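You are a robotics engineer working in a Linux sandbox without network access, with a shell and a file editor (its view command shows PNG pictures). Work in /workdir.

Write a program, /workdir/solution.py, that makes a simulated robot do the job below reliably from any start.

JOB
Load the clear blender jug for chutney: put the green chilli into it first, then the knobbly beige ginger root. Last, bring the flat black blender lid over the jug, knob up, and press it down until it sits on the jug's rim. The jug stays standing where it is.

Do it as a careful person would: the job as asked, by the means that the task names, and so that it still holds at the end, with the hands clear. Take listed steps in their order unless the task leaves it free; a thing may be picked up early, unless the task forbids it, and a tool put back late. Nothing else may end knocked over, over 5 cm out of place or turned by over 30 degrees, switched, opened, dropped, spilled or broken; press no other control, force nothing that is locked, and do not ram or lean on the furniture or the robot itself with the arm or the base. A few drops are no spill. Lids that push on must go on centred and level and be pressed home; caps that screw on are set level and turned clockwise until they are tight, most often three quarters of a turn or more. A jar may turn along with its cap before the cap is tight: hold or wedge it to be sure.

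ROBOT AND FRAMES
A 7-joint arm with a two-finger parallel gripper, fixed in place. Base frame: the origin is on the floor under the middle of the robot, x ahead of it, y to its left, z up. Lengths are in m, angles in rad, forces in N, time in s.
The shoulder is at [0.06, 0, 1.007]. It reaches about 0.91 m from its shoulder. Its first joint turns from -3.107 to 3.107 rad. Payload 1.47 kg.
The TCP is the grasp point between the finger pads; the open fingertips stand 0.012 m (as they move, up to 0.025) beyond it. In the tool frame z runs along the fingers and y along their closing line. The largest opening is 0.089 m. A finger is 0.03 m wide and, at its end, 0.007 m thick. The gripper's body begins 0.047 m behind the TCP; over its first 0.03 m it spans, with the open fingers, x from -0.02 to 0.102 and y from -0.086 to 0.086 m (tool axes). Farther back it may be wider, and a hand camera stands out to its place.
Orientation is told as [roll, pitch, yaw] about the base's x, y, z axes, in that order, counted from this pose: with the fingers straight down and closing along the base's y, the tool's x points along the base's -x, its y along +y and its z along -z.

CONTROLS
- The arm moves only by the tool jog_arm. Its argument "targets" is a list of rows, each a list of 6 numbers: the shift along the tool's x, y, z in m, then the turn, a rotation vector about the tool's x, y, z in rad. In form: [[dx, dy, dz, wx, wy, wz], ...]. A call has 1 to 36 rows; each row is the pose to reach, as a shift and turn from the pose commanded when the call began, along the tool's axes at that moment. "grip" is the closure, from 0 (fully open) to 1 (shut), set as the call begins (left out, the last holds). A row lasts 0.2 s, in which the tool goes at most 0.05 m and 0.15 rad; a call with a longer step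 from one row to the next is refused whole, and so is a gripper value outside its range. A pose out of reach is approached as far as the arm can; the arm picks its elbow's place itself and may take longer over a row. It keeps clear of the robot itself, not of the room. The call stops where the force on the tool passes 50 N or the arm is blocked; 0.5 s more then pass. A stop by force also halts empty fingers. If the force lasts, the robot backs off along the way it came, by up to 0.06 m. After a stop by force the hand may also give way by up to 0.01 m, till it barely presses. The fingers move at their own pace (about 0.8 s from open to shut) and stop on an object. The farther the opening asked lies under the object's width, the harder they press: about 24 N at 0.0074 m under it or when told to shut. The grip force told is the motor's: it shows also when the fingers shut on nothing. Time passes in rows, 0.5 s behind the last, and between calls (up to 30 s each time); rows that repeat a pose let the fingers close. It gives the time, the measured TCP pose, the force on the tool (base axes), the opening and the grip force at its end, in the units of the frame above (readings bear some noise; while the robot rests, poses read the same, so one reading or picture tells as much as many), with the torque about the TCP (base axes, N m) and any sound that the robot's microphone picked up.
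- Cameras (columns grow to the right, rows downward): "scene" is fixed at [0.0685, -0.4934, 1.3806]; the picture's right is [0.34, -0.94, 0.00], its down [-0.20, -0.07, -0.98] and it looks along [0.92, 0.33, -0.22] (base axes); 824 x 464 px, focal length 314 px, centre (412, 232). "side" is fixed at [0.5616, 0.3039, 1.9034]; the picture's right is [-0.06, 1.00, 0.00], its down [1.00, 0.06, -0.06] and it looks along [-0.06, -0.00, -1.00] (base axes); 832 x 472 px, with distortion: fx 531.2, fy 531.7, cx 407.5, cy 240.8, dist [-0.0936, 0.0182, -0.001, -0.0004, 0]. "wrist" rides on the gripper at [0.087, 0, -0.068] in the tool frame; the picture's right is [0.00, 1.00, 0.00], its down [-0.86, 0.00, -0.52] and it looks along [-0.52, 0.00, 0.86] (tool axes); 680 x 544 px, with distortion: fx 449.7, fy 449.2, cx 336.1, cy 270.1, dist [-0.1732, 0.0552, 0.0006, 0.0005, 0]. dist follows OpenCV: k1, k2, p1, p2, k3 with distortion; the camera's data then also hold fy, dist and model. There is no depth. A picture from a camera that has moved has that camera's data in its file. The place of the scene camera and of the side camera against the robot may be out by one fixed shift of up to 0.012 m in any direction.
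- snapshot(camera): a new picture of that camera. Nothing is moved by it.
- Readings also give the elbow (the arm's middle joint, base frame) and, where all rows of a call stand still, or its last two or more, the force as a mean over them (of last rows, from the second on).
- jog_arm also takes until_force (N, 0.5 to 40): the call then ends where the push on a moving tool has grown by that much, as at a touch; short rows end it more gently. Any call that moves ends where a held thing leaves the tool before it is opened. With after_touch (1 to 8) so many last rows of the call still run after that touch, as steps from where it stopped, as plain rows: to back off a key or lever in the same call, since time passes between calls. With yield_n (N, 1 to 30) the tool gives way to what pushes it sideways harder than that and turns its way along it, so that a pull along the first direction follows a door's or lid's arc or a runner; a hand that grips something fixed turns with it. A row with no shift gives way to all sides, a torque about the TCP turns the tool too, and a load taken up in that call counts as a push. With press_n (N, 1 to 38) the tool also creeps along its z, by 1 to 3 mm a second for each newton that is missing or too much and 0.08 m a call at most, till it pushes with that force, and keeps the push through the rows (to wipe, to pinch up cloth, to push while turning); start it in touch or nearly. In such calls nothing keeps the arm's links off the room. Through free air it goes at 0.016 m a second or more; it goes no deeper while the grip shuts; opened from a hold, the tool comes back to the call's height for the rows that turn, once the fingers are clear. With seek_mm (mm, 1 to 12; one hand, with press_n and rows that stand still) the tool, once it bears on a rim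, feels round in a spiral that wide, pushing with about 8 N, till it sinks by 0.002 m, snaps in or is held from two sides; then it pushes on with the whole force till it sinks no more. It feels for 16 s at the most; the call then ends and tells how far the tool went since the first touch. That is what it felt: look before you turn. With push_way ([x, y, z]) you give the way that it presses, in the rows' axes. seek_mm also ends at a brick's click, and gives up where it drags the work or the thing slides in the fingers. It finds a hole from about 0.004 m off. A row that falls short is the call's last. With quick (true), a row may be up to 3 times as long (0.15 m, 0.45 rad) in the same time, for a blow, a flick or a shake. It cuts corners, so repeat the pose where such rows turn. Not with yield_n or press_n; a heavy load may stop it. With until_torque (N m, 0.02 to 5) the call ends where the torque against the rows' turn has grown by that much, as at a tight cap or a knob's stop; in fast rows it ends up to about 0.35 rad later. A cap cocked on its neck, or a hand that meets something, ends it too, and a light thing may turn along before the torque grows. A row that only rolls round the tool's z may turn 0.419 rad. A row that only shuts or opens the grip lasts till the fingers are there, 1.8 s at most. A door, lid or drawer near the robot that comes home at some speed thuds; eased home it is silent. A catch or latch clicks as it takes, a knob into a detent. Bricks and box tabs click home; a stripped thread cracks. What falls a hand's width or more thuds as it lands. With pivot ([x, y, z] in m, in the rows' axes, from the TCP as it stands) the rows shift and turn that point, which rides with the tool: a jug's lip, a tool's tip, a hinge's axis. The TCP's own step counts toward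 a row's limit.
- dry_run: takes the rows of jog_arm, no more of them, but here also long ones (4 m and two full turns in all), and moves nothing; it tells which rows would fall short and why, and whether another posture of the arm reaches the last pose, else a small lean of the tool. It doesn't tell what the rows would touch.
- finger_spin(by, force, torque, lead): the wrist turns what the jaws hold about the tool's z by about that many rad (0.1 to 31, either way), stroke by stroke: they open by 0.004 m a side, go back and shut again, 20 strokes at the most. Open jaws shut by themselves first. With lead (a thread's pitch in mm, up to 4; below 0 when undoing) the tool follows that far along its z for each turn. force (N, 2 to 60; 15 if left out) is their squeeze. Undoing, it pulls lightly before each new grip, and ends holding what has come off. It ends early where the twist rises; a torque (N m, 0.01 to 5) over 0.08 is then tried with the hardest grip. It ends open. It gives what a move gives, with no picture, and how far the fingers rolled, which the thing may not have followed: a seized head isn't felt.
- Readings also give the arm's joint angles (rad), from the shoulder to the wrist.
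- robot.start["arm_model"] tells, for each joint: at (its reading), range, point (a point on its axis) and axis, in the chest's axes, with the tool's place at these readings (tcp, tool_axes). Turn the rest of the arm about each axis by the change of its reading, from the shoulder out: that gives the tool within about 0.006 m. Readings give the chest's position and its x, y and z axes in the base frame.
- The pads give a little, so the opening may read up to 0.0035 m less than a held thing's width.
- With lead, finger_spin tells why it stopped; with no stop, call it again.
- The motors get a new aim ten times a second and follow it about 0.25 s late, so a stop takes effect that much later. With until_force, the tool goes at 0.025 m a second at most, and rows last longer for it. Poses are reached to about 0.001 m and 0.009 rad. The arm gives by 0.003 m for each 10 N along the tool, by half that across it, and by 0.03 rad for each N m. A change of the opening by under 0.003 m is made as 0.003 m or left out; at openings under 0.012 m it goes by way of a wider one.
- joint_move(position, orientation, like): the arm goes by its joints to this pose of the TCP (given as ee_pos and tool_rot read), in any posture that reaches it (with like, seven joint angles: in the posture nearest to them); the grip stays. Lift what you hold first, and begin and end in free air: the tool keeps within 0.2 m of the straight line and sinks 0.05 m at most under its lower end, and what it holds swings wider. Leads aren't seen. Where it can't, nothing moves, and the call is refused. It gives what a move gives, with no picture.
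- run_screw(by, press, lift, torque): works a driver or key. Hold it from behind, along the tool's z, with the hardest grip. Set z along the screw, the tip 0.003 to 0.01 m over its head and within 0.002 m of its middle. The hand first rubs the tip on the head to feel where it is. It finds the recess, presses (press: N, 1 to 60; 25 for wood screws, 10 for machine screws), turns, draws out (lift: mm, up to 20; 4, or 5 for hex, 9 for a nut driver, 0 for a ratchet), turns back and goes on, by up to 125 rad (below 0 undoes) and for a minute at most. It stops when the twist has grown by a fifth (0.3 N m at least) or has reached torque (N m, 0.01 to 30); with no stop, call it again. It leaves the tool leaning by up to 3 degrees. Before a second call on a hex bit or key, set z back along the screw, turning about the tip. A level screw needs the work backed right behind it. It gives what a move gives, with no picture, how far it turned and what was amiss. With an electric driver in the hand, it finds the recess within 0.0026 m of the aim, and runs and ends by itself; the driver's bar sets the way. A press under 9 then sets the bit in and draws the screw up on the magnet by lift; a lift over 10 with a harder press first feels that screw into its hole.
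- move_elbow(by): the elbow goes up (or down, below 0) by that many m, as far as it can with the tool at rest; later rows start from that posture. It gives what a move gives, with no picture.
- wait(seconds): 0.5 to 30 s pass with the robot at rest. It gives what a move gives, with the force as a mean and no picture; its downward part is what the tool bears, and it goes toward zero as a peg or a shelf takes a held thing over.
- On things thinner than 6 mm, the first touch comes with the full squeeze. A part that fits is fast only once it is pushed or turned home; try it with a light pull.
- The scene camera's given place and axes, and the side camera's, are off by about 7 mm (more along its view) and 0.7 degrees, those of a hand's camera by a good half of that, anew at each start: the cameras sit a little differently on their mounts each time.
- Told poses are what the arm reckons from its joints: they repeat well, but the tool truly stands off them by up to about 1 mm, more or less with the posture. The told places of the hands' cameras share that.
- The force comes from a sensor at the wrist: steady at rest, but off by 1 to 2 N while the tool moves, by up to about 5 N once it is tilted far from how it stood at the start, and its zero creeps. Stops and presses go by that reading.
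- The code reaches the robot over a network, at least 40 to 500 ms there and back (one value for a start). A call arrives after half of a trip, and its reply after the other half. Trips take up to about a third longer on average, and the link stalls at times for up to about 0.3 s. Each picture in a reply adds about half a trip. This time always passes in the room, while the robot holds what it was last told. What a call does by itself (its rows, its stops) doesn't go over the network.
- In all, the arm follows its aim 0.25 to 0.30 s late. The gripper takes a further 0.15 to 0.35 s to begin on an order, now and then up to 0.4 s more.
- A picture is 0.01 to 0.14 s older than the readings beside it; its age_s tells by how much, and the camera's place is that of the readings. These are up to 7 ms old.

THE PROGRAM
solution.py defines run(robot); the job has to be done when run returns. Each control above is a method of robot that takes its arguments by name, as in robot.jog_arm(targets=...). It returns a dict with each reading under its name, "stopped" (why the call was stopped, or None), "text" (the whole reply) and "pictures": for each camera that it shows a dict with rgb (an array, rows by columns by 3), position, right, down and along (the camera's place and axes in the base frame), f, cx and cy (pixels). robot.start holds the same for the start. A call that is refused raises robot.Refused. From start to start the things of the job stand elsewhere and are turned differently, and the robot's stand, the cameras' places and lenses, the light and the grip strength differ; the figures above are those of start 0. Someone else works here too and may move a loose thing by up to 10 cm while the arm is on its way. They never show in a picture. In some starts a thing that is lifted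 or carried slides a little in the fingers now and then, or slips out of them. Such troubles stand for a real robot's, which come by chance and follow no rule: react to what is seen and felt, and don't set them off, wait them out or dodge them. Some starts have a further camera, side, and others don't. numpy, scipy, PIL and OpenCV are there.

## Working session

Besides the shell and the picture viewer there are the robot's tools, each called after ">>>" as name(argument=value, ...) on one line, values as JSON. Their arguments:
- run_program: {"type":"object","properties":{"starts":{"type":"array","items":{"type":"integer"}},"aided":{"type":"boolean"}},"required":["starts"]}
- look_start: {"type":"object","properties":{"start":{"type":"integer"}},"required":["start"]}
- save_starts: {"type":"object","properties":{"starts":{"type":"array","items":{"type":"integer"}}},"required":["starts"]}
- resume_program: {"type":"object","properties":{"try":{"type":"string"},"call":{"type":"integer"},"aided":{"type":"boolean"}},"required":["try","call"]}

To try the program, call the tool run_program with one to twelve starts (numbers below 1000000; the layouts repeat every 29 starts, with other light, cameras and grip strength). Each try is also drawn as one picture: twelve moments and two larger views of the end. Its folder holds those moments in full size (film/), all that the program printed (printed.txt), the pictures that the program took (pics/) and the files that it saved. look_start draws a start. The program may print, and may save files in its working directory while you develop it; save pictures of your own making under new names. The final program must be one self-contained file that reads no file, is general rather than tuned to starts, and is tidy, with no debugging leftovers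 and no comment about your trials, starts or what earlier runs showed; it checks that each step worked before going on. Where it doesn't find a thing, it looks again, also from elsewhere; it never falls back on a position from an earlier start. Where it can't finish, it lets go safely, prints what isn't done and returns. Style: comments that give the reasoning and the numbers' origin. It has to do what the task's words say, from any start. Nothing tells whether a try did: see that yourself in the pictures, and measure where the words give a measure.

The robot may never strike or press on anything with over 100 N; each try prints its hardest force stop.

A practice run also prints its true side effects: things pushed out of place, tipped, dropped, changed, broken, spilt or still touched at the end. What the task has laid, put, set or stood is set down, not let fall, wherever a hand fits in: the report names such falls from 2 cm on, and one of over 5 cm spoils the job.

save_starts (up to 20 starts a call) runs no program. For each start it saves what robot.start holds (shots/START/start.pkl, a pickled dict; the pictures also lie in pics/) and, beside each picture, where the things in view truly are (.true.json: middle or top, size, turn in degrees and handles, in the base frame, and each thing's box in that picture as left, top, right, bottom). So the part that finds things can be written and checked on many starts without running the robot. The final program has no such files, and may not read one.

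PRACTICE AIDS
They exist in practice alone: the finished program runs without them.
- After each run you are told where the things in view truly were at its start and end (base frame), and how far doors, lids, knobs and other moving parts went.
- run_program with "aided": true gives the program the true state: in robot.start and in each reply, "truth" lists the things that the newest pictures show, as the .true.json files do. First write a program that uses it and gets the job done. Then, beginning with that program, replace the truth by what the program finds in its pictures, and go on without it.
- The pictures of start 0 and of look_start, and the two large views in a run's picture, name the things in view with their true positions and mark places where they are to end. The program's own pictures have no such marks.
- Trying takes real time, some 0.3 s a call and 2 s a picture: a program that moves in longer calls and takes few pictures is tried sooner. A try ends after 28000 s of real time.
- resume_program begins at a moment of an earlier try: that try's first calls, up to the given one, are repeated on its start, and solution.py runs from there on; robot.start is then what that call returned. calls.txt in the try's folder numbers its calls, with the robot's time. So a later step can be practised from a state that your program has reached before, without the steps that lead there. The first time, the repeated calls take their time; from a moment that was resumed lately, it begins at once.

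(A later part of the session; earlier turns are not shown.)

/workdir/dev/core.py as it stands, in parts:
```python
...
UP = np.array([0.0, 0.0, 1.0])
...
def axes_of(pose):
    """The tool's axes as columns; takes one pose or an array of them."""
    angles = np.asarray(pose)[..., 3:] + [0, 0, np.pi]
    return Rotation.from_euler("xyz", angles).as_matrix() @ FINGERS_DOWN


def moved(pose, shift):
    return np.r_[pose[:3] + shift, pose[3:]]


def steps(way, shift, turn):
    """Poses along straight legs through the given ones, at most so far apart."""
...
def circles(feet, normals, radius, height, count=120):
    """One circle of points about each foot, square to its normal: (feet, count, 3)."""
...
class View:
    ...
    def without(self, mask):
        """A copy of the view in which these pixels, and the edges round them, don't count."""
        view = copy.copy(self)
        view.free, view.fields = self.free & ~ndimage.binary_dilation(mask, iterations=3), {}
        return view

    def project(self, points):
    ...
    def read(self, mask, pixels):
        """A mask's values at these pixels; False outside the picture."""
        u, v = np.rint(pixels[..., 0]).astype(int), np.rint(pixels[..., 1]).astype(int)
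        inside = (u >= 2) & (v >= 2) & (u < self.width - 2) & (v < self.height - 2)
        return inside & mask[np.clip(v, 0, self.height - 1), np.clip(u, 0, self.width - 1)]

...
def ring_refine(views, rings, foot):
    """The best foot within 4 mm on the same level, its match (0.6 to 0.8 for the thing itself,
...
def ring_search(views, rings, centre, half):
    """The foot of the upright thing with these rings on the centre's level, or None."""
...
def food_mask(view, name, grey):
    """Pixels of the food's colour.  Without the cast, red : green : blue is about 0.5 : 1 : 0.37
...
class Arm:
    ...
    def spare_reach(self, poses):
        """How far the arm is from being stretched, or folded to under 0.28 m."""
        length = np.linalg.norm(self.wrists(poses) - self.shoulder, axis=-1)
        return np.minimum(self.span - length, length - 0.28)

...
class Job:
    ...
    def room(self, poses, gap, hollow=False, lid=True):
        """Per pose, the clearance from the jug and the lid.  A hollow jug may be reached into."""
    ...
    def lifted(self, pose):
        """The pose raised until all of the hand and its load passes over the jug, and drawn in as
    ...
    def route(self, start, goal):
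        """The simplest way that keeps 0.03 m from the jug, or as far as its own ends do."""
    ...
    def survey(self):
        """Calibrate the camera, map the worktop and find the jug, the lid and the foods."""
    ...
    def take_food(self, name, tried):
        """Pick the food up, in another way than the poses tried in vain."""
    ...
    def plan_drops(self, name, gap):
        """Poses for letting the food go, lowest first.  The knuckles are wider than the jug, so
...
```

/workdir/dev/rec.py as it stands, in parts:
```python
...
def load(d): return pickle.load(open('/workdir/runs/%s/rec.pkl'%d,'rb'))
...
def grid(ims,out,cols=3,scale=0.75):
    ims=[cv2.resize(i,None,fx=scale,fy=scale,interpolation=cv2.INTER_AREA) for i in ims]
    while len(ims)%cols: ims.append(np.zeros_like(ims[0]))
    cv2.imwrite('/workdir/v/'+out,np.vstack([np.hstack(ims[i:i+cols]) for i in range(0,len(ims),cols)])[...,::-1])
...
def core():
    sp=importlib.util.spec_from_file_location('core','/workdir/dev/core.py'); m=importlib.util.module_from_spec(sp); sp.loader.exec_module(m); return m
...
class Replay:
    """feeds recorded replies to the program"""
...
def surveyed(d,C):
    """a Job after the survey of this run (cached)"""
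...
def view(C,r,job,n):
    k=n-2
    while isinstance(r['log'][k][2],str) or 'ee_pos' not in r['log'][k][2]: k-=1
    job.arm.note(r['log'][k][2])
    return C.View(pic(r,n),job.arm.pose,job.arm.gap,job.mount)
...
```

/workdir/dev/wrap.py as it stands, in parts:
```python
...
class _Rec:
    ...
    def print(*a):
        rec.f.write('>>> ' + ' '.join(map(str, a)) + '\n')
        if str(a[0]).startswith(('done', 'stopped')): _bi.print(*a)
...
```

```bash
cd /workdir && sed -n 830,1300p dev/core.py; cat dev/wrap.py dev/rec.py dev/ed.py dev/lg.sh
```

```text
        """Pictures along an arc at the height at which the hand starts; from there each takes in
        0.8 by 0.6 m of a worktop, the outer half of the arm's reach."""
        views = []
        for bearing in bearings:
            self.arm.swing_to(self.arm.around(bearing, 0.48, self.arm.shoulder[2] + 0.22, lean))
            views.append(self.snap())
        return views

    def survey(self):
        """Calibrate the camera, map the worktop and find the jug, the lid and the foods."""
        arm, low = self.arm, self.arm.shoulder[2] + 0.135
        arm.set_gap(FULL_GAP)
        views = self.sweep((1.65, 1.25, 0.8, 0.35, -0.1))
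        # Views from three other sides tell a turn of the camera's mount from a shift.
        for pose in (arm.around(0.3, 0.52, low, 0.1, -1.5), arm.around(0.6, 0.38, low, 0.9),
                     arm.around(0.95, 0.5, low, 0.1, 1.5)):
            arm.follow([pose])
            views.append(self.snap())
        self.mount, self.top = calibrate(views)
        for view in views:
            view.remount(self.mount)
        self.views, self.grey = views, worktop_colour(views)
        for name in ("jug", "lid", *FOODS):
            place = self.spot(name, views)
            if place is not None:
                self.places[name] = place
        if "jug" in self.places:
            self.jug = self.places.pop("jug")
            self.handle = handle_direction(views, self.jug)
        else:
            self.find_jug()

    def spot(self, name, views):
        """Where these views show the thing on the worktop, or None."""
        if name in FOODS:
            food = find_food(views, name, self.grey, self.top)
            return food and food.middle
        eyes = np.array([view.at[:2] for view in views])
        middle = np.r_[(eyes.min(0) + eyes.max(0)) / 2, self.top]
        return ring_search(views, JUG_RINGS if name == "jug" else LID_RINGS, middle, np.ptp(eyes, axis=0).max() / 2 + 0.3)

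    def search(self, name):
        """Look for a lost thing, first where the job's things lie, then all round and farther out."""
        print("looking for the", name)
        self.arm.follow([self.lifted(self.arm.pose)])
        for bearings, lean in (((-0.2, 0.2, 0.6, 1.0, 1.4, 1.8), 0.62), (np.linspace(2.0, -1.2, 9), 0.8)):
            place = self.spot(name, self.sweep(bearings, lean))
            if place is not None:
                return place
        raise GiveUp("the %s is nowhere to be seen" % name)

    def find_jug(self):
        """Find the jug and its handle anew, from three sides."""
        near, self.jug = self.jug, None
        for _ in range(2):
            near = self.search("jug") if near is None else near
            views = [self.look_at(near, back, aside, 0.46) for back, aside in ((0, 0), (0.1, 0.1), (0.1, -0.1))]
            near = ring_search(views, JUG_RINGS, near, 0.2)
            if near is not None:
                self.jug, self.handle = near, handle_direction(views, near)
                return
        raise Setback("the jug doesn't show from close by")

    def check_jug(self, view):
        """Whether the view bears out the jug's place.  If not, the hand goes to look at the jug."""
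        view = view.without(np.any([food_mask(view, name, self.grey) for name in FOODS], axis=0))
        foot, match, share = ring_refine([view], JUG_RINGS, self.jug)
        enough, self.jug_match = self.jug_match, JUG_MATCH
        if share >= 0.25 and match > enough:
            return True
        foot = ring_search([view], JUG_RINGS, self.jug, 0.15)
        if share < 0.25 if foot is None else np.linalg.norm(foot - self.jug) < 0.004:
            return True
        print("the jug may have been moved")
        before, self.jug = self.jug, self.jug if foot is None else foot
        self.arm.follow([self.lifted(self.arm.pose)], gently=True)
        self.find_jug()
        if np.linalg.norm(self.jug - before) < 0.003:
            self.jug_match = 0.6 * match    # it hasn't, so that view just shows it poorly
        return False

    # ---- The foods ------------------------------------------------------------------------------

    def locate_food(self, name):
        """The food as a view from right above shows it."""
        place, backs = self.places.pop(name, None), [0.0, 0.0, 0.0, 0.12]
        for back in backs:
            place = self.search(name) if place is None else place
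            view = self.look_at(place, back)
            if not self.check_jug(view):
                continue
            food = find_food([view], name, self.grey, self.top, place)
            if food is None:
                place = None
                continue
            self.places[name] = food.middle
            if food.whole and np.linalg.norm(food.middle - place) < 0.05:
                return food
            place = food.middle
        raise Setback("the %s doesn't show whole from above" % name)

    def plan_grasps(self, food, tried):
        """Grasps, best first: (pose, opening, width, how far a utensil is in the fingers' way).

        Upright ones hold best; the hand leans only to reach far out or to keep clear of things.
        """
        arm, thick = self.arm, FOODS[food.name]["thick"]
        ground = food.middle[2] - thick / 2
        low, tall = cKDTree(low_clutter(food, self.grey, ground)), self.tall_near(food.middle, food.view)
        options = []
        for (cost, middle, angle, width), slack in itertools.product(grips_on(food), (0.02, 0.008)):
            gap = min(width + slack, FULL_GAP)
            poses = np.array([np.r_[middle, roll, lean, arm.heading_at(middle, angle + flip)] for roll, lean, flip in
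                              itertools.product(np.linspace(-0.2, 0.2, 5), np.linspace(-0.45, 0.9, 10), (0, np.pi))])
            poses, bite = lowered(poses, gap, width, ground)
            above = np.c_[poses[:, :3] - 0.05 * axes_of(poses)[:, :, 2], poses[:, 3:]]
            reach = np.minimum(arm.spare_reach(poses), arm.spare_reach(above))
            turn = abs(poses[:, 5] - arm.bearing(middle))
            # The costs are weighed so that 1 is as bad as a grip 0.02 m off the food's middle.
            costs = (cost + 0.7 * (slack < 0.01) + 4 * poses[:, 4] ** 2 + 10 * abs(poses[:, 3])
                     + 0.2 * turn + 3 * np.maximum(turn - 2.3, 0) + np.maximum(0.02 - reach, 0) / 0.01)
            for pose in tried:
                costs += 2.0 * (abs(poses[:, 4:] - pose[4:]) < [0.2, 0.6]).all(1)
            usable = (bite > 0.002) & (reach > 0.004) & (turn < 2.9)
            if not usable.any():
                continue
            poses, above, costs = poses[usable], above[usable], costs[usable]
            room = np.minimum(self.room(poses, gap), self.room(above, gap))
            crowded = np.maximum(self.intrusion(poses, gap, tall, 0.01), self.intrusion(above, gap, tall, 0.01))
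            in_way = self.intrusion(poses, gap, low, 0.001)
            costs += np.maximum(0.02 - room, 0) / 0.005 + crowded / 0.005 + np.minimum(in_way / 0.001, 3)
            options += [(costs[k], poses[k], gap, width, in_way[k]) for k in np.flatnonzero(room > 0.004)]
        return [option[1:] for option in sorted(options, key=lambda option: option[0])]

    def choose(self, options, above):
        """The first option whose pose, and the pose above it, the arm finds it can follow to."""
        for option in options[:25]:
            way = self.route(self.arm.pose, above(option[0]))
            if way is not None and self.arm.can_follow([*way, option[0]]):
                return option
        raise Setback("no pose for the hand is both clear and within reach")

    def take_food(self, name, tried):
        """Pick the food up, in another way than the poses tried in vain."""
        arm = self.arm
        arm.set_gap(FULL_GAP)
        food = self.locate_food(name)
        core = food.core()

        def above(pose):
            return moved(pose, -0.05 * axes_of(pose)[:, 2])

        pose, gap, width, in_way = self.choose(self.plan_grasps(food, tried), above)
        print("grasp", np.round(pose, 3), round(gap, 4), round(width, 4), round(in_way, 4))
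        arm.set_gap(gap)
        self.go(above(pose))
        arm.settle(above(pose))
        if coverage(self.snap(), name, self.grey, core) < 0.75:
            raise Setback("the %s isn't where it was" % name)
        tried.append(pose)
        if in_way > 0.001:
            # Narrow fingers go down to just over the food and spread, which nudges the utensil aside.
            arm.set_gap(width - 0.006)
            arm.feel(moved(pose, UP * (FOODS[name]["thick"] + 0.003)))
            arm.set_gap(gap + 2 * (in_way + 0.008))
            arm.set_gap(gap)
        arm.feel(pose)
        if arm.pose[2] > pose[2] + 0.0025 or coverage(self.snap(), name, self.grey, core) < 0.6:
            arm.follow([above(pose)])
            raise Setback("the fingers didn't come down on both sides of the " + name)
        if FOODS[name]["tender"]:
            arm.pinch(width - 0.003)
        else:
            arm.set_gap(0)
        self.taken_at = arm.pose, gap
        if not arm.holds() or arm.gap > width + 0.008:
            arm.set_gap(gap)
            arm.follow([above(pose)])
            raise Setback("the fingers didn't close on the " + name)
        tool, rim = axes_of(arm.pose), food.outline[::max(len(food.outline) // 40, 1)]
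        rim = rim + (food.middle - rim) * (0.006 / np.linalg.norm(food.middle - rim, axis=1, keepdims=True))
        self.load = np.c_[(rim - arm.pose[:3]) @ tool, np.full(len(rim), 0.009)]
        arm.follow([above(pose)], gently=True)
        self.check_hold()

    def plan_drops(self, name, gap):
        """Poses for letting the food go, lowest first.  The knuckles are wider than the jug, so
        only the fingertips go in: as deep as leaves 7 mm of room when they are open."""
        bearing, options = self.arm.bearing(self.jug), []
        taken_lean = self.taken_at[0][4]
        for turn, more, sign in itertools.product((0, -0.7, 0.7, -1.4, 1.4), (0, 0.15, 0.3), (1, -1)):
            pose = np.r_[0, 0, 0, 0, taken_lean + sign * (FOODS[name]["slope"] + more), bearing + turn]
            if not -0.3 < pose[4] < 1.2:            # beyond that the camera or the wrist is lowest
                continue
            load = self.load[:, :3] @ axes_of(pose).T
            middle, _ = cv2.minEnclosingCircle((load[:, :2] * 1000).astype(np.float32))
            pose[:3] = self.jug + [-middle[0] / 1000, -middle[1] / 1000, JUG_HEIGHT + 0.015 - (load[:, 2] - 0.009).min()]
            hover = self.lifted(pose)[2] - 0.02
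            poses = np.array([moved(pose, UP * (z - pose[2])) for z in np.arange(hover, pose[2] - 0.12, -0.003)])
            fits = (self.room(poses, gap, hollow=True) > 0.007) & (self.arm.spare_reach(poses) > 0.006)
            depth = np.argmin(np.r_[fits, False])
            if depth:
                height = poses[depth - 1, 2] + load[:, 2].mean()
                options.append((height + 0.008 * abs(turn) + 0.03 * max(pose[4] - 0.9, 0), poses[depth - 1], hover))
        return [option[1:] for option in sorted(options, key=lambda option: option[0])]

    def drop_food(self, name):
        """Carry the held food to the jug, lower it in and let it go."""
        arm = self.arm
        for _ in range(3):
            gap = min(arm.gap + 0.016, FULL_GAP)
            options = self.plan_drops(name, gap)
            hovers = {id(pose): hover for pose, hover in options}

            def above(pose):
                return moved(pose, UP * (hovers[id(pose)] - pose[2]))

            pose, _ = self.choose(options, above)
            self.go(above(pose))
            arm.settle(above(pose))
            if self.check_jug(self.snap()):
                break
        else:
            raise Setback("the jug doesn't stay in one place")
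        blocked = arm.feel(pose, step=0.004)
        self.check_hold()
        if blocked and (self.spheres(arm.pose, arm.gap)[0][0, -len(self.load) - 1:-1, 2].mean() > self.top + JUG_HEIGHT):
            arm.follow([above(pose)], gently=True)
            raise Setback("the %s caught on the jug's rim" % name)
        arm.set_gap(gap)
        self.load = None
        arm.follow([above(pose)])

    def in_jug(self, name):
        """Whether the food lies in the jug, seen straight down its axis."""
        self.arm.set_gap(FULL_GAP)
        view = self.look_at(self.jug, height=0.44)
        if not self.check_jug(view):
            view = self.look_at(self.jug, height=0.44)
        foot, match, _ = ring_refine([view], JUG_RINGS, self.jug)
        self.jug = foot if match > 0.4 else self.jug
        # Food on the jug's floor has its middle about 0.055 m up and 0.035 m from the axis at the
        # most; lying outside against the foot, it would seem 0.05 m from it or more.
        foods = [Food(name, view, pixels, self.top + 0.055) for pixels in food_blobs(view, name, self.grey)]
        inside = sum(f.area for f in foods if np.linalg.norm((f.middle - self.jug)[:2]) < 0.044)
        return 0.3 < inside / FOODS[name]["area"] < 2.0

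    def put_in(self, name):
        tried = []
        for _ in range(8):
            carried = False
            try:
                self.take_food(name, tried)
                carried = True
                self.drop_food(name)
            except Setback as setback:
                print(setback)
                self.let_go()
            try:
                if carried and self.in_jug(name):
                    self.places.pop(name, None)
                    print("the %s is in the jug" % name)
                    return
            except Setback as setback:
                print(setback)
        raise GiveUp("the %s couldn't be put into the jug" % name)

    # ---- The lid --------------------------------------------------------------------------------

    def locate_lid(self):
        """The lid's foot on the worktop, seen from right above."""
        place = self.places.pop("lid", None)
        for _ in range(4):
            place = self.search("lid") if place is None else np.r_[place[:2], self.top]
            view = self.look_at(place)
            if not self.check_jug(view):
                continue
            foot = ring_search([view], LID_RINGS, place, 0.2)
            if foot is not None and np.linalg.norm(foot - place) < 0.05:
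                self.places["lid"] = foot
                return foot, self.tall_near(foot, view)
            place = foot
        raise Setback("the lid doesn't show from above")

    def knob_pose(self, foot, lean, heading):
        """The pose whose pads pinch the knob's middle, their lower corners 1 mm over the lid."""
        pose = np.r_[foot, 0, lean, heading]
        pad = np.array([-min(0.025 * lean, 0.007), 0, tip_reach(KNOB)])
        rise = LID_SHOULDER + 0.001 + (0.015 + pad[0]) * np.sin(lean)
        return moved(pose, UP * rise - axes_of(pose) @ pad)

    def take_lid(self, foot, tall):
        """Pick the lid up by its knob; returns its foot and normal in the tool frame."""
        arm, gap, options = self.arm, KNOB + 0.018, []
        over_jug = self.jug + UP * (JUG_HEIGHT + 0.04)
        # The lid stays level, so the lean it is taken with has to reach over the jug as well.
        for lean, turn in itertools.product((0.1, 0.2, 0.3, 0.4, 0.5), np.linspace(-1.2, 1.2, 7)):
            pose = self.knob_pose(foot, lean, arm.bearing(foot) + turn)
            poses = np.array([pose, moved(pose, 0.05 * UP), self.knob_pose(over_jug, lean, arm.bearing(self.jug))])
            room, reach = self.room(poses[:2], gap, lid=False).min(), arm.spare_reach(poses).min()
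            if room > 0.004 and reach > 0.006:
                cost = 3 * lean + 0.3 * abs(turn) + max(0.025 - room, 0) / 0.006 + max(0.03 - reach, 0) / 0.02
                options.append((cost + self.intrusion(pose, gap, tall, 0.01)[0] / 0.005, pose))

        def above(pose):
            return moved(pose, 0.05 * UP)

        pose, = self.choose([option[1:] for option in sorted(options, key=lambda option: option[0])], above)
        arm.set_gap(gap)
        self.go(above(pose))
        seen, match, _ = ring_refine([self.snap()], LID_RINGS, foot)
        if match < 0.35:
            raise Setback("the lid isn't where it was")
        pose = moved(pose, seen - foot)
        arm.follow([moved(pose, 0.015 * UP)])
        arm.settle(moved(pose, 0.015 * UP))
        # The knob is only 12 mm high, so the fingertips feel for the lid's top beside it.
        advance = tip_reach(KNOB) - tip_reach(gap)
        touched = arm.feel(moved(pose, -UP * (advance + 0.006)), step=0.0015)
        print("lid touch", touched, arm.pose[2] - (pose[2] - advance - 0.001))
        if arm.pose[2] > pose[2] + 0.003 or not touched:
            arm.follow([above(pose)])
            raise Setback("the fingers didn't come down beside the lid's knob")
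        arm.follow([moved(arm.pose, UP * (advance + 0.0007))])
        arm.set_gap(0)
        self.taken_at = arm.pose, gap
        # The pads give by up to 3.5 mm.
        if abs(arm.gap - KNOB) > 0.007:
            arm.set_gap(gap)
            arm.follow([above(pose)])
            raise Setback("the fingers didn't close on the lid's knob")
        del self.places["lid"]
        self.hold_lid((seen - arm.pose[:3]) @ axes_of(arm.pose), UP @ axes_of(arm.pose))
        self.see_held_lid()
        arm.follow([above(arm.pose)], gently=True)
        self.check_hold()

    def hold_lid(self, foot, normal):
        self.lid_in_hand = foot, normal
        edge = circles(foot[None], normal[None], LID_RADIUS - 0.011, 0.011, 36)[0]
        self.load = np.c_[np.vstack([edge, (edge + foot + 0.011 * normal) / 2]), np.full(72, 0.012)]

    def see_held_lid(self):
        """Measure how the lid sits in the fingers now."""
        view, tool, (foot, normal) = self.snap(hide_load=False), axes_of(self.arm.pose), self.lid_in_hand
        foot, normal, match = fit_lid([view], self.arm.pose[:3] + tool @ foot, tool @ normal, 0.008, 0.12)
        print("held lid", np.round(foot, 4), np.round(normal, 3), round(match, 2), np.round((foot - self.arm.pose[:3]) @ tool, 4))
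        if match < 0.35:
            raise Setback("the lid doesn't show in the fingers as it should")
        # The tilt is only seen to 0.03 rad; a smaller change is none.
        tilted = np.linalg.norm(normal @ tool - self.lid_in_hand[1]) > 0.045
        self.hold_lid((foot - self.arm.pose[:3]) @ tool, normal @ tool if tilted else self.lid_in_hand[1])

    def lid_pose(self, foot):
        """The pose that holds the lid level with its foot at this place."""
        held, normal = self.lid_in_hand
        # The worktop's normal in the tool frame is (sin lean, sin roll cos lean, -cos roll cos lean).
        pose = np.r_[foot, np.arctan2(normal[1], -normal[2]), np.arcsin(normal[0]), self.arm.bearing(self.jug)]
        return moved(pose, -axes_of(pose) @ held)

    def seat_lid(self):
        """Lower the held lid onto the jug, press it home and let it go."""
        arm = self.arm
        for _ in range(4):
            rim = self.jug + UP * JUG_HEIGHT
            # The lid hides what is right under it, so the jug is looked at from 0.11 m short of it.
            self.go(self.lid_pose(rim + 0.035 * UP - 0.11 * compass(arm.bearing(rim))))
            if not self.check_jug(self.snap()):
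                continue
            self.go(self.lid_pose(rim + 0.012 * UP))
            self.see_held_lid()
            over, home = self.lid_pose(rim + 0.006 * UP), self.lid_pose(rim - LID_PLUG * UP)
            arm.follow([over], gently=True)
            arm.settle(over)
            touched = arm.feel(moved(home, -0.008 * UP), step=0.002)
            self.check_hold()
            print("lid stop", touched, arm.pose[:3] - home[:3])
            # A plug that lands on the rim stops 12 mm high; half of that tells the two apart.
            if touched and arm.pose[2] < home[2] + LID_PLUG / 2:
                arm.press_down(PRESS)
                print("pressed", arm.pose[:3] - home[:3], arm.reply["force"])
                arm.set_gap(KNOB + 0.018)
                self.load, self.places["lid"] = None, rim - LID_PLUG * UP
                arm.follow([self.lifted(moved(arm.pose, 0.04 * UP))])
                return
            print("the lid's plug didn't go in")
            arm.follow([self.lid_pose(rim + 0.02 * UP)], gently=True)
            self.see_held_lid()
        raise Setback("the lid doesn't go in")

    def lid_on_jug(self):
        """The lid's foot and normal if it lies on top of the jug, else None."""
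        self.arm.set_gap(FULL_GAP)
        home = self.jug + UP * (JUG_HEIGHT - LID_PLUG)
        views = [self.look_at(home, back, height=0.45) for back in (0.0, 0.12)]
        foot, normal, match = fit_lid(views, home + 0.004 * UP, UP, 0.012, 0.1)
        print("lid on jug", np.round(foot - home, 4), np.round(normal, 3), round(match, 2))
        return (foot, normal) if match > 0.4 else None

    def close_jug(self):
        foot = None
        for _ in range(8):
            carried = False
            try:
                self.take_lid(*(self.locate_lid() if foot is None else (foot, cKDTree(np.zeros((0, 3))))))
                carried = True
                self.seat_lid()
            except Setback as setback:
                print(setback)
                self.let_go()
            try:
                lid = self.lid_on_jug() if carried or foot is not None else None
            except Setback as setback:
                print(setback)
                continue
            foot = lid and lid[0]
            # With one side of its plug on the rim, the lid would be 6 mm high and 0.09 rad askew.
            if lid and foot[2] < self.top + JUG_HEIGHT - LID_PLUG + 0.004 and tilt_of(lid[1]) < 0.065:
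                print("the lid sits on the jug's rim")
                return
        raise GiveUp("the lid couldn't be seated on the jug")

    # ---- Mending --------------------------------------------------------------------------------

    def let_go(self):
        """Set a load down where it was taken from, and raise the hand over everything."""
        arm = self.arm
        try:
            if self.load is not None and arm.holds():
                pose, gap = self.taken_at
                self.go(moved(pose, 0.06 * UP))
                arm.feel(moved(pose, -0.004 * UP))
                arm.set_gap(gap)
                self.load = None
                arm.follow([moved(pose, -0.05 * axes_of(pose)[:, 2])])
        except Setback as setback:
            print(setback)
        if not arm.holds():
            self.load = None


def run(robot):
    job = Job(robot)
    todo = ["put the chilli into the jug", "put the ginger into the jug", "press the lid onto the jug"]
    try:
        job.survey()
        for name in FOODS:
            job.put_in(name)
            todo.pop(0)
        job.close_jug()
        print("done: the chilli and the ginger are in the jug and its lid is on")
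    except (GiveUp, Setback, robot.Refused) as trouble:
        job.let_go()
        print("stopped, because %s; not done: %s" % (trouble, ", ".join(todo)))


# ---- development wrapper
import pickle as _pk, traceback as _tb, builtins as _bi
_run = run
class _Rec:
    def __init__(s, r):
        s.r = r; s.start = r.start; s.Refused = r.Refused; s.log = []; s.truth = {}; s.n = 0; s.t = 0
        s.see(r.start)
    def see(s, rep):
        s.t = rep.get('time', s.t)
        for t in rep.get('truth') or []:
            if t['name'] in ('chilli', 'ginger root', 'blender lid', 'blender jug'):
                s.truth[t['name']] = t
    def __getattr__(s, name):
        def call(**kw):
            s.n += 1
            try: rep = getattr(s.r, name)(**kw)
            except s.r.Refused as e:
                s.log.append((name, kw, str(e))); s.f.write('%d %s REFUSED %s\n' % (s.n, name, e)); raise
            s.log.append((name, kw, rep)); s.see(rep)
            k = {a: (len(b) if a == 'targets' else b) for a, b in kw.items() if a not in ('like', 'push_way', 'camera', 'position', 'orientation')}
            tr = ' '.join('%s%s/%s/%s' % (t['name'].split()[-1][:3] if t['name'] != 'ginger root' else 'gin', t['centre'], t['yaw'], t['tilt']) for t in rep.get('truth') or [] if t['name'] in s.truth) if name == 'snapshot' else ''
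            txt = '' if name == 'snapshot' else rep['text'][:200] if name == 'dry_run' else '%s %s %s F%s gap %s q%s %s %s' % (rep['time'], rep['ee_pos'], rep['tool_rot'], rep['force'], rep['finger_gap'], [round(x, 1) for x in rep['joint angles']], (rep['stopped'] or '')[:110], rep.get('heard', ''))
            s.f.write(('%d %s %s %s %s' % (s.n, name[:4], k or '', txt, tr)).replace(', ', ',') + '\n'); s.f.flush()
            return rep
        return call
def run(robot):
    global print
    rec = _Rec(robot); rec.f = open('log.txt', 'w')
    def print(*a):
        rec.f.write('>>> ' + ' '.join(map(str, a)) + '\n')
        if str(a[0]).startswith(('done', 'stopped')): _bi.print(*a)
    try: _run(rec)
    except Exception:
        rec.f.write(_tb.format_exc()); raise
    finally:
        rec.f.close(); _pk.dump(dict(start=robot.start, log=rec.log), open('rec.pkl', 'wb'))
import pickle,glob,sys,numpy as np
def load(d): return pickle.load(open('/workdir/runs/%s/rec.pkl'%d,'rb'))
import cv2
sys.path.insert(0,'/workdir')
def pic(r,n): return r['log'][n-1][2]['pictures']['wrist']
def show(items,out,cols=3,scale=0.75):
    ims=[]
    for d,n in items:
        im=pic(load(d) if isinstance(d,str) else d,n)['rgb'].copy()
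        im=np.ascontiguousarray((255*(im/255.)**0.7).astype(np.uint8))
        cv2.putText(im,'%s %d'%(d if isinstance(d,str) else '',n),(5,20),0,0.7,(255,255,0),2); ims.append(im)
    grid(ims,out,cols,scale)
def grid(ims,out,cols=3,scale=0.75):
    ims=[cv2.resize(i,None,fx=scale,fy=scale,interpolation=cv2.INTER_AREA) for i in ims]
    while len(ims)%cols: ims.append(np.zeros_like(ims[0]))
    cv2.imwrite('/workdir/v/'+out,np.vstack([np.hstack(ims[i:i+cols]) for i in range(0,len(ims),cols)])[...,::-1])
import importlib.util
def core():
    sp=importlib.util.spec_from_file_location('core','/workdir/dev/core.py'); m=importlib.util.module_from_spec(sp); sp.loader.exec_module(m); return m
class Refused(Exception): pass
class Replay:
    """feeds recorded replies to the program"""
    Refused=Refused
    def __init__(s,r): s.start=r['start']; s.log=r['log']; s.n=0
    def __getattr__(s,name):
        def call(**kw):
            n,k,rep=s.log[s.n]; s.n+=1
            assert n==name,(s.n,n,name)
            if isinstance(rep,str): raise Refused(rep)
            return rep
        return call
def surveyed(d,C):
    """a Job after the survey of this run (cached)"""
    import os
    r=load(d); rb=Replay(r); job=C.Job(rb); f='/workdir/runs/%s/survey.pkl'%d
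    if os.path.exists(f):
        job.__dict__.update(pickle.load(open(f,'rb'))); job.views=[view(C,r,job,i+1) for i,l in enumerate(r['log']) if l[0]=='snapshot' and i<17]
    else:
        job.survey(); pickle.dump({k:getattr(job,k) for k in ('mount','top','grey','jug','handle','places')},open(f,'wb'))
    return r,job
def view(C,r,job,n):
    k=n-2
    while isinstance(r['log'][k][2],str) or 'ee_pos' not in r['log'][k][2]: k-=1
    job.arm.note(r['log'][k][2])
    return C.View(pic(r,n),job.arm.pose,job.arm.gap,job.mount)
def truth(r,n,name):
    for t in r['log'][n-1][2].get('truth') or []:
        if t['name']==name: return t
"""tiny edit helper: replace a def/method by name or exact text"""
import re
P='/workdir/dev/core.py'
def rd(): return open(P).read()
def sub(a,b,n=1):
    s=rd(); assert s.count(a)==n,(s.count(a),a); open(P,'w').write(s.replace(a,b))
def fn(name,new):
    s=rd(); m=list(re.finditer(r'^( *)def %s\('%name,s,re.M)); m=[x for x in m if len(x.group(1))<=4]; assert len(m)==1,(name,len(m)); m=m[0]
    ind=len(m.group(1)); lines=s[m.start():].split('\n'); k=1
    while k<len(lines) and (not lines[k].strip() or len(lines[k])-len(lines[k].lstrip())>ind): k+=1
    while not lines[k-1].strip(): k-=1
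    rest=lines[k:]
    if not new.strip():
        while rest and not rest[0].strip(): rest.pop(0)
        open(P,'w').write(s[:m.start()]+'\n'.join(rest)); return
    open(P,'w').write(s[:m.start()]+new.strip('\n')+'\n'+'\n'.join(rest))
#!/bin/bash
# lg.sh run pattern before after [keep]
grep -m${6:-1} -B$3 -A$4 -- "$2" /workdir/runs/$1/log.txt | sed "s/jog_ {.targets.: //; s/'until_force': 3.5/uf/; s/\('grip': [0-9]\.[0-9][0-9]\)[0-9]*/\1/; s/stopped in row \([0-9]*\): the force on the tool changed.*/TOUCH r\1/" | python3 -c "
import sys,re
keep='$5' or 'chi gin lid jug'
for l in sys.stdin:
    for k in ('chi','gin','lid','jug'):
        if k not in keep: l=re.sub(k+r'\[\S* ?','',l)
    print(l.rstrip()[:200])"
```

```bash
cd /workdir && ls runs | tail -20; for s in 3 7 13 15; do echo == $s; grep '>>>' runs/016_start$s/log.txt; done
```

```text
010_start5
011_start0
011_start1
011_start13
011_start15
011_start2
011_start28
011_start3
011_start7
012_start3
013_start3
014_start3
015_start3
016_start0
016_start13
016_start15
016_start28
016_start3
016_start7
x008_start2
== 3
>>> grasp [ 0.617  0.281  0.827  0.     0.    -0.656] 0.0408 0.0208 0.0
>>> the chilli is in the jug
>>> grasp [ 0.31   0.58   0.823  0.     0.15  -0.235] 0.0851 0.0651 0.0
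>>> the ginger isn't where it was
>>> grasp [ 0.336  0.646  0.831 -0.2    0.75  -0.296] 0.087 0.067 0.0
>>> the ginger is in the jug
>>> lid touch True -0.0021944737674765014
>>> held lid [0.6322 0.1145 0.8007] [0.003 0.008 1.   ] 0.8 [-0.0042  0.0005  0.0487]
>>> a move was stopped: stopped in row 12: the held thing left the tool; the commanded pose is now the measured one
>>> lid on jug [ 0.0002  0.0001 -0.0168] [-0.046 -0.145  0.988] 0.48
>>> no pose for the hand is both clear and within reach
>>> lid on jug [ 0.0001 -0.0004 -0.0166] [-0.063 -0.142  0.988] 0.46
>>> no pose for the hand is both clear and within reach
>>> lid on jug [ 0.0003  0.0003 -0.0166] [-0.055 -0.15   0.987] 0.46
>>> no pose for the hand is both clear and within reach
>>> lid on jug [ 0.0001 -0.0001 -0.0168] [-0.06  -0.146  0.987] 0.46
>>> no pose for the hand is both clear and within reach
>>> lid on jug [ 0.      0.0002 -0.017 ] [-0.02  -0.146  0.989] 0.43
>>> no pose for the hand is both clear and within reach
>>> lid on jug [ 0.     -0.     -0.0167] [-0.053 -0.15   0.987] 0.47
>>> no pose for the hand is both clear and within reach
>>> lid on jug [ 0.0003 -0.0001 -0.0168] [-0.052 -0.129  0.99 ] 0.46
>>> no pose for the hand is both clear and within reach
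>>> lid on jug [ 0.0004  0.0001 -0.0169] [-0.04  -0.144  0.989] 0.45
>>> stopped, because the lid couldn't be seated on the jug; not done: press the lid onto the jug
== 7
>>> grasp [ 0.459  0.262  0.828  0.     0.15  -0.732] 0.0402 0.0202 0.0
>>> the chilli is in the jug
>>> the jug may have been moved
>>> the jug may have been moved
>>> the jug may have been moved
>>> grasp [ 0.345  0.648  0.822  0.    -0.15   3.339] 0.0874 0.0674 0.0
>>> the ginger isn't where it was
>>> the jug may have been moved
>>> the jug may have been moved
>>> grasp [ 0.345  0.727  0.832  0.2   -0.45   3.194] 0.0888 0.0688 0.0
>>> a move was stopped: stopped in row 25: the held thing left the tool; the commanded pose is now the measured one
>>> grasp [0.464 0.588 0.83  0.1   0.45  1.992] 0.0659 0.0579 0.0
>>> the ginger is in the jug
>>> lid touch True -0.001381465501959056
>>> held lid [0.6671 0.0819 0.8006] [0.008 0.016 1.   ] 0.79 [-0.0045  0.0007  0.0491]
>>> held lid [0.5728 0.3602 1.0173] [0.016 0.006 1.   ] 0.78 [-0.0042  0.0009  0.0483]
>>> lid stop True [0.00026381 0.0004156  0.00204414]
>>> pressed [0.00016381 0.0004156  0.00194414] [-0.4, -1.8, 13.9]
>>> lid on jug [-0.0002  0.0006  0.0012] [ 0.006 -0.021  1.   ] 0.75
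>>> the lid sits on the jug's rim
>>> done: the chilli and the ginger are in the jug and its lid is on
== 13
>>> grasp [ 0.708  0.272  0.829 -0.1    0.    -0.594] 0.028 0.02 0.0
>>> the chilli is in the jug
>>> grasp [ 0.22   0.661  0.821  0.     0.    -0.017] 0.0869 0.0669 0.0
>>> the ginger is in the jug
>>> lid touch True -0.0017650959989528037
>>> held lid [0.68   0.0878 0.8037] [-0.001 -0.     1.   ] 0.8 [-0.003   0.0013  0.0465]
>>> held lid [0.5332 0.3917 1.0179] [0.012 0.008 1.   ] 0.8 [-0.0034  0.0012  0.0473]
>>> lid stop True [-0.00024561  0.0002432   0.00233047]
>>> pressed [-0.00044561  0.0002432   0.00233047] [0.1, -1.3, 13.9]
>>> the arm fell short of a pose
>>> lid on jug [-0.0004  0.0009  0.0018] [-0.005 -0.006  1.   ] 0.77
>>> the lid sits on the jug's rim
>>> done: the chilli and the ginger are in the jug and its lid is on
== 15
>>> grasp [0.582 0.213 0.833 0.1   0.45  2.454] 0.0347 0.0147 0.0
>>> no pose for the hand is both clear and within reach
>>> grasp [ 0.567  0.203  0.834 -0.2   -0.3   -0.534] 0.0344 0.0144 0.0
>>> the chilli is in the jug
>>> grasp [0.376 0.498 0.821 0.    0.    1.778] 0.0882 0.0682 0.0
>>> the ginger is in the jug
>>> the lid isn't where it was
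>>> lid touch True -0.0024231670836148966
>>> held lid [0.7033 0.1439 0.8013] [0.004 0.007 1.   ] 0.77 [-0.0095  0.0008  0.0488]
>>> held lid [0.6075 0.3249 1.0175] [0.01  0.013 1.   ] 0.76 [-0.0102  0.0014  0.0487]
>>> lid stop True [-4.04736795e-05  8.59376978e-05  3.40969338e-04]
>>> pressed [5.95263205e-05 8.59376978e-05 3.40969338e-04] [-2.7, 0.6, 13.6]
>>> lid on jug [0.0012 0.0019 0.0009] [ 0.003 -0.001  1.   ] 0.76
>>> the lid sits on the jug's rim
>>> done: the chilli and the ginger are in the jug and its lid is on
```

```bash
cd /workdir && dev/lg.sh 016_start15 "no pose" 32 3 "chi"; cat start0/*.txt 2>/dev/null | head; python3 -c "
import pickle
s=pickle.load(open('shots/0/start.pkl','rb'))
print(s['arm_model'])"
```

```text
1 1,'grip': 0.0} 1.0 [0.3138,-0.0648,1.3156] [0.002,0.0,0.002] F[0.0,0.2,0.1] gap 0.0889 q[-0.7,-0.4,0.3,1.3,0.1,2.2,2.7]
2 join  5.1 [0.0215,0.4785,1.2268] [0.005,0.619,-1.491] F[0.0,0.5,0.1] gap 0.0889 q[1.6,-0.4,0.0,1.9,0.0,1.0,-0.0]
3 snap   chi[0.558,0.237,0.81]/141.0/0
4 join  7.2 [0.2115,0.4557,1.2267] [-0.005,0.621,-1.895] F[-0.4,0.1,-0.4] gap 0.0889 q[1.3,-0.4,-0.0,1.9,-0.0,1.0,0.0]
5 snap   chi[0.558,0.237,0.81]/141.0/0
6 join  9.5 [0.3948,0.3438,1.2264] [0.002,0.619,-2.341] F[-0.2,0.1,-0.2] gap 0.0889 q[0.8,-0.4,0.0,1.9,0.0,1.0,-0.0]
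7 snap   chi[0.558,0.237,0.81]/141.0/0
8 join  11.6 [0.5109,0.1638,1.2265] [-0.002,0.621,-2.794] F[0.2,-0.3,-0.3] gap 0.0889 q[0.3,-0.4,0.0,1.9,0.0,1.0,-0.0]
9 snap   chi[0.558,0.237,0.81]/141.0/0
10 join  14.4 [0.5376,-0.0478,1.2267] [0.0,0.619,3.044] F[0.2,0.0,-0.4] gap 0.0889 q[-0.1,-0.4,-0.0,1.9,-0.0,1.0,-0.0]
11 snap   chi[0.558,0.237,0.81]/141.0/0
12 14} 19.3 [0.5575,0.1534,1.1423] [-0.002,0.101,1.941] F[0.3,-0.1,-0.3] gap 0.0889 q[-0.0,0.2,0.4,1.3,-0.2,1.7,1.6]
13 snap   chi[0.558,0.237,0.81]/141.0/0
14 22} 25.1 [0.373,0.2153,1.1419] [-0.002,0.899,-2.544] F[0.2,0.1,-0.2] gap 0.0889 q[0.6,-1.0,-0.0,2.7,-0.1,0.5,0.1]
15 snap   chi[0.558,0.237,0.81]/141.0/0
16 23} 31.1 [0.3514,0.4068,1.1421] [0.0,0.101,-0.693] F[0.0,-0.2,-0.3] gap 0.0889 q[1.4,0.1,-0.6,1.4,0.2,1.6,-1.6]
17 snap   chi[0.558,0.237,0.81]/141.0/0
18 1,'grip': 0.0} 43.1 [0.3513,0.4068,1.1419] [-0.002,0.103,-0.694] F[0.0,-0.1,-0.4] gap 0.0889 q[1.4,0.1,-0.6,1.4,0.2,1.6,-1.6]
19 21} 48.2 [0.5177,0.2178,1.1007] [0.005,0.487,-2.693] F[0.0,0.2,-0.1] gap 0.0889 q[1.0,-0.3,-0.5,2.1,-0.2,0.8,0.2]
20 snap   chi[0.558,0.237,0.81]/141.0/0
21 dry_ {'targets': 9} every row is in reach
>>> grasp [0.582 0.213 0.833 0.1   0.45  2.454] 0.0347 0.0147 0.0
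22 1,'grip': 0.61} 52.9 [0.5178,0.2179,1.1009] [0.005,0.487,-2.693] F[-0.2,0.3,0.1] gap 0.0351 q[1.0,-0.3,-0.5,2.1,-0.2,0.8,0.2]
23 24} 58.6 [0.595,0.196,0.8772] [0.103,0.452,-0.688] F[-0.1,0.1,-0.3] gap 0.0351 q[0.8,0.7,-0.8,1.5,0.9,1.5,-2.6]
24 snap   chi[0.558,0.237,0.81]/141.0/0
25 17,uf} 63.4 [0.583,0.2121,0.8322] [0.103,0.45,-0.688] F[-0.2,-0.1,-0.1] gap 0.0351 q[0.8,0.8,-0.8,1.6,0.9,1.4,-2.7]
26 snap   chi[0.558,0.237,0.81]/141.0/0
27 1,'grip': 0.86} 65.4 [0.583,0.2122,0.8325] [0.098,0.451,-0.691] F[-0.1,0.3,-0.3] gap 0.012 q[0.8,0.8,-0.8,1.6,0.9,1.4,-2.7]
28 1,'grip': 0.90} 67.0 [0.583,0.2121,0.8325] [0.098,0.451,-0.691] F[0.2,0.2,-0.2] gap 0.0104 q[0.8,0.8,-0.8,1.6,0.9,1.4,-2.7]
29 3} 68.5 [0.5955,0.196,0.8779] [0.098,0.451,-0.691] F[-0.2,0.1,-0.4] gap 0.0104 q[0.8,0.7,-0.8,1.5,0.9,1.5,-2.6]
>>> no pose for the hand is both clear and within reach
30 3} 70.0 [0.5829,0.2122,0.8918] [0.098,0.451,-0.691] F[-0.1,0.0,-0.4] gap 0.0104 q[0.8,0.7,-0.8,1.5,0.9,1.5,-2.6]
31 22,uf} 75.4 [0.5833,0.2118,0.8326] [0.098,0.452,-0.691] F[-0.1,-0.1,0.6] gap 0.0104 q[0.8,0.8,-0.8,1.6,0.9,1.4,-2.7] TOUCH r22
32 1,'grip': 0.61} 76.9 [0.5832,0.2118,0.8326] [0.098,0.452,-0.691] F[-0.1,-0.1,0.0] gap 0.0348 q[0.8,0.8,-0.8,1.6,0.9,1.4,-2.7]
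{'at': [1.04528, -0.28449, -0.34208, 1.4467, -0.10263, 1.96035, -2.46598], 'range': [[-3.05433, 3.05433], [-2.02458, 2.05949], [-3.05433, 3.05433], [-0.05236, 3.15905], [-3.05433, 3.05433], [-1.65806, 3.10669], [-3.05433, 3.05433]], 'point': [[0.06, 0.0, 0.0], [0.06, 0.0, 0.0], [0.0187, -0.0711, 0.2812], [0.0578, -0.0389, 0.2951], [0.2866, 0.1349, 0.4969], [0.2866, 0.1349, 0.4969], [0.346, 0.1826, 0.4001]], 'axis': [[0.0, 0.0, 1.0], [-0.8651, 0.5016, 0.0], [-0.1408, -0.2428, 0.9598], [-0.6535, 0.7511, 0.0941], [0.7206, 0.5792, 0.3812], [-0.6263, 0.7796, -0.0005], [0.0016, 0.0006, -1.0]], 'slides': [False, False, False, False, False, False, False], 'tcp': [0.3463, 0.1826, 0.2503], 'tool_axes': [[-1.0, -0.0012, -0.0016], [-0.0012, 1.0, 0.0006], [0.0016, 0.0006, -1.0]]}
```

```bash
cd /workdir/dev && cat > t5.py <<'E'
from rec import *
C=core(); r=load('016_start15'); rb=Replay(r); job=C.Job(rb)
job.survey(); tried=[]
job.take_food('chilli',tried)
arm=job.arm
gap=arm.gap+0.016
opts=job.plan_drops('chilli',gap)
print(len(opts), arm.pose, job.jug, job.handle, job.room(arm.pose,arm.gap), arm.spare_reach(arm.pose))
for pose,hover in opts[:8]:
    ab=C.moved(pose,C.UP*(hover-pose[2]))
    print(np.round(pose,3),hover,job.route(arm.pose,ab) is not None, job.room(ab,arm.gap))
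start=arm.pose; goal=ab
self=job; axes_of=C.axes_of; moved=C.moved
back, ahead = (moved(pose, -0.08 * axes_of(pose)[:, 2]) for pose in (start, goal))
ways = [[goal], [self.lifted(start), goal], [self.lifted(goal), goal],
                [self.lifted(start), self.lifted(goal), goal],
                [back, self.lifted(back), goal], [self.lifted(start), self.lifted(ahead), ahead, goal],
                [back, self.lifted(back), self.lifted(ahead), ahead, goal]]
for way in ways:
    poses=C.steps([start,*way],0.01,0.05); print(arm.spare_reach(poses).min(), job.room(poses,arm.gap).min())
E
python3 t5.py
```

```text
grasp [0.582 0.213 0.833 0.1   0.45  2.454] 0.0347 0.0147 0.0
0 [0.5955     0.196      0.8779     0.098      0.451      2.45059265] [0.60730603 0.32525579 0.80070425] 5.515240436302081 [0.02850453] 0.10043325096597466Traceback (most recent call last):
  File "/workdir/dev/t5.py", line 12, in <module>
    start=arm.pose; goal=ab
                         ^^
NameError: name 'ab' is not defined. Did you mean: 'rb'?
```

```bash
cd /workdir/dev && grep -n -B3 "may have been" ../runs/016_start7/log.txt | cut -c1-150 | head -12; cat > t5.py <<'E'
from rec import *
import re
C=core(); r,job=surveyed('016_start7',C)
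L=open('../runs/016_start7/log.txt').read().split('\n')
ns=[int(L[i-1].split()[0]) for i,l in enumerate(L) if 'may have been' in l]
ims=[]
for n in ns:
    v=view(C,r,job,n); v=v.without(np.any([C.food_mask(v, name, job.grey) for name in C.FOODS], axis=0))
    print(n, C.ring_refine([v],C.JUG_RINGS,job.jug), job.jug)
    f=C.ring_search([v],C.JUG_RINGS,job.jug,0.15); print(f, f is not None and C.ring_refine([v],C.JUG_RINGS,f))
    im=np.ascontiguousarray((255*(v.rgb/255.)**0.7).astype(np.uint8))
    for ft,col in ((job.jug,(0,255,0)),(f,(255,0,0))):
        if ft is None: continue
        for rad,h,w in C.JUG_RINGS:
            for p in v.project(C.circles(ft[None],C.UP[None],rad,h))[0][::2]: cv2.circle(im,(int(p[0]),int(p[1])),1,col,-1)
    ims.append(im)
grid([ims[0],ims[-1]],'a.png',2,1)
E
python3 t5.py
```

```text
42-40 jog_ {'targets': 1,'grip': 0.0} 83.6 [0.5352,0.3348,1.1397] [-0.005,0.482,-2.531] F[0.4,0.4,-0.1] gap 0.0888 q[0.7,-0.0,-0.1,1.7,0.0,0.9,0.0]   
43-41 jog_ {'targets': 10} 86.3 [0.3268,0.6059,1.0979] [0.004,0.483,-1.984] F[-0.1,0.2,0.2] gap 0.0888 q[1.0,0.3,0.2,1.5,-0.1,0.9,0.0]   
44-42 snap   chi[0.585,0.36,0.851]/-144.0/135 jug[0.59,0.343,0.903]/-45.0/0 gin[0.35,0.649,0.814]/-160.0/0 lid[0.667,0.083,0.819]/165.0/0
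45:>>> the jug may have been moved
--
52-49 snap   chi[0.585,0.36,0.851]/-144.0/135 jug[0.59,0.343,0.903]/-45.0/0 gin[0.35,0.649,0.814]/-160.0/0 lid[0.667,0.083,0.819]/165.0/0
53-50 jog_ {'targets': 12} 98.8 [0.3284,0.6082,1.1003] [0.0,0.489,-1.991] F[-0.1,1.1,0.2] gap 0.0888 q[1.1,0.3,0.0,1.5,-0.0,0.9,0.0]   
54-51 snap   chi[0.585,0.36,0.851]/-144.0/135 jug[0.59,0.343,0.903]/-45.0/0 gin[0.35,0.649,0.814]/-160.0/0 lid[0.667,0.083,0.819]/165.0/0
55:>>> the jug may have been moved
--
62-58 snap   chi[0.585,0.36,0.851]/-144.0/135 jug[0.59,0.343,0.903]/-45.0/0 gin[0.35,0.649,0.814]/-160.0/0 lid[0.667,0.083,0.819]/165.0/0
63-59 jog_ {'targets': 12} 111.2 [0.327,0.6061,1.0983] [-0.004,0.483,-1.99] F[0.1,0.8,-0.1] gap 0.0888 q[1.2,0.3,-0.0,1.5,0.0,0.9,-0.0]   
42 (array([0.57115561, 0.36063475, 0.79960718]), np.float64(0.3902441736265838), np.float64(0.08693693693693691)) [0.57221988 0.36038144 0.79960718]
[0.56491326 0.37978949 0.79960718] (array([0.56506892, 0.37982947, 0.79960718]), np.float64(0.43350890799913383), np.float64(0.127027027027027))
51 (array([0.57149518, 0.36077783, 0.79960718]), np.float64(0.3868316376763509), np.float64(0.08468468468468467)) [0.57221988 0.36038144 0.79960718]
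[0.56600406 0.37988636 0.79960718] (array([0.56590684, 0.37984417, 0.79960718]), np.float64(0.42091358563142456), np.float64(0.1286036036036036))
60 (array([0.57218923, 0.3607781 , 0.79960718]), np.float64(0.38386399791176834), np.float64(0.08918918918918917)) [0.57221988 0.36038144 0.79960718]
[0.56378405 0.37902241 0.79960718] (array([0.56404715, 0.3790938 , 0.79960718]), np.float64(0.4579641702319985), np.float64(0.13355855855855855))
76 (array([0.57171813, 0.36088146, 0.79960718]), np.float64(0.38599428218022913), np.float64(0.07815315315315313)) [0.57221988 0.36038144 0.79960718]
[0.56378865 0.37935142 0.79960718] (array([0.56413125, 0.37943433, 0.79960718]), np.float64(0.4178890394733141), np.float64(0.12252252252252249))
85 (array([0.57201384, 0.36050129, 0.79960718]), np.float64(0.36857670590703945), np.float64(0.07477477477477476)) [0.57221988 0.36038144 0.79960718]
[0.56465624 0.37920044 0.79960718] (array([0.56462131, 0.3791886 , 0.79960718]), np.float64(0.4287708381648145), np.float64(0.11193693693693692))
```

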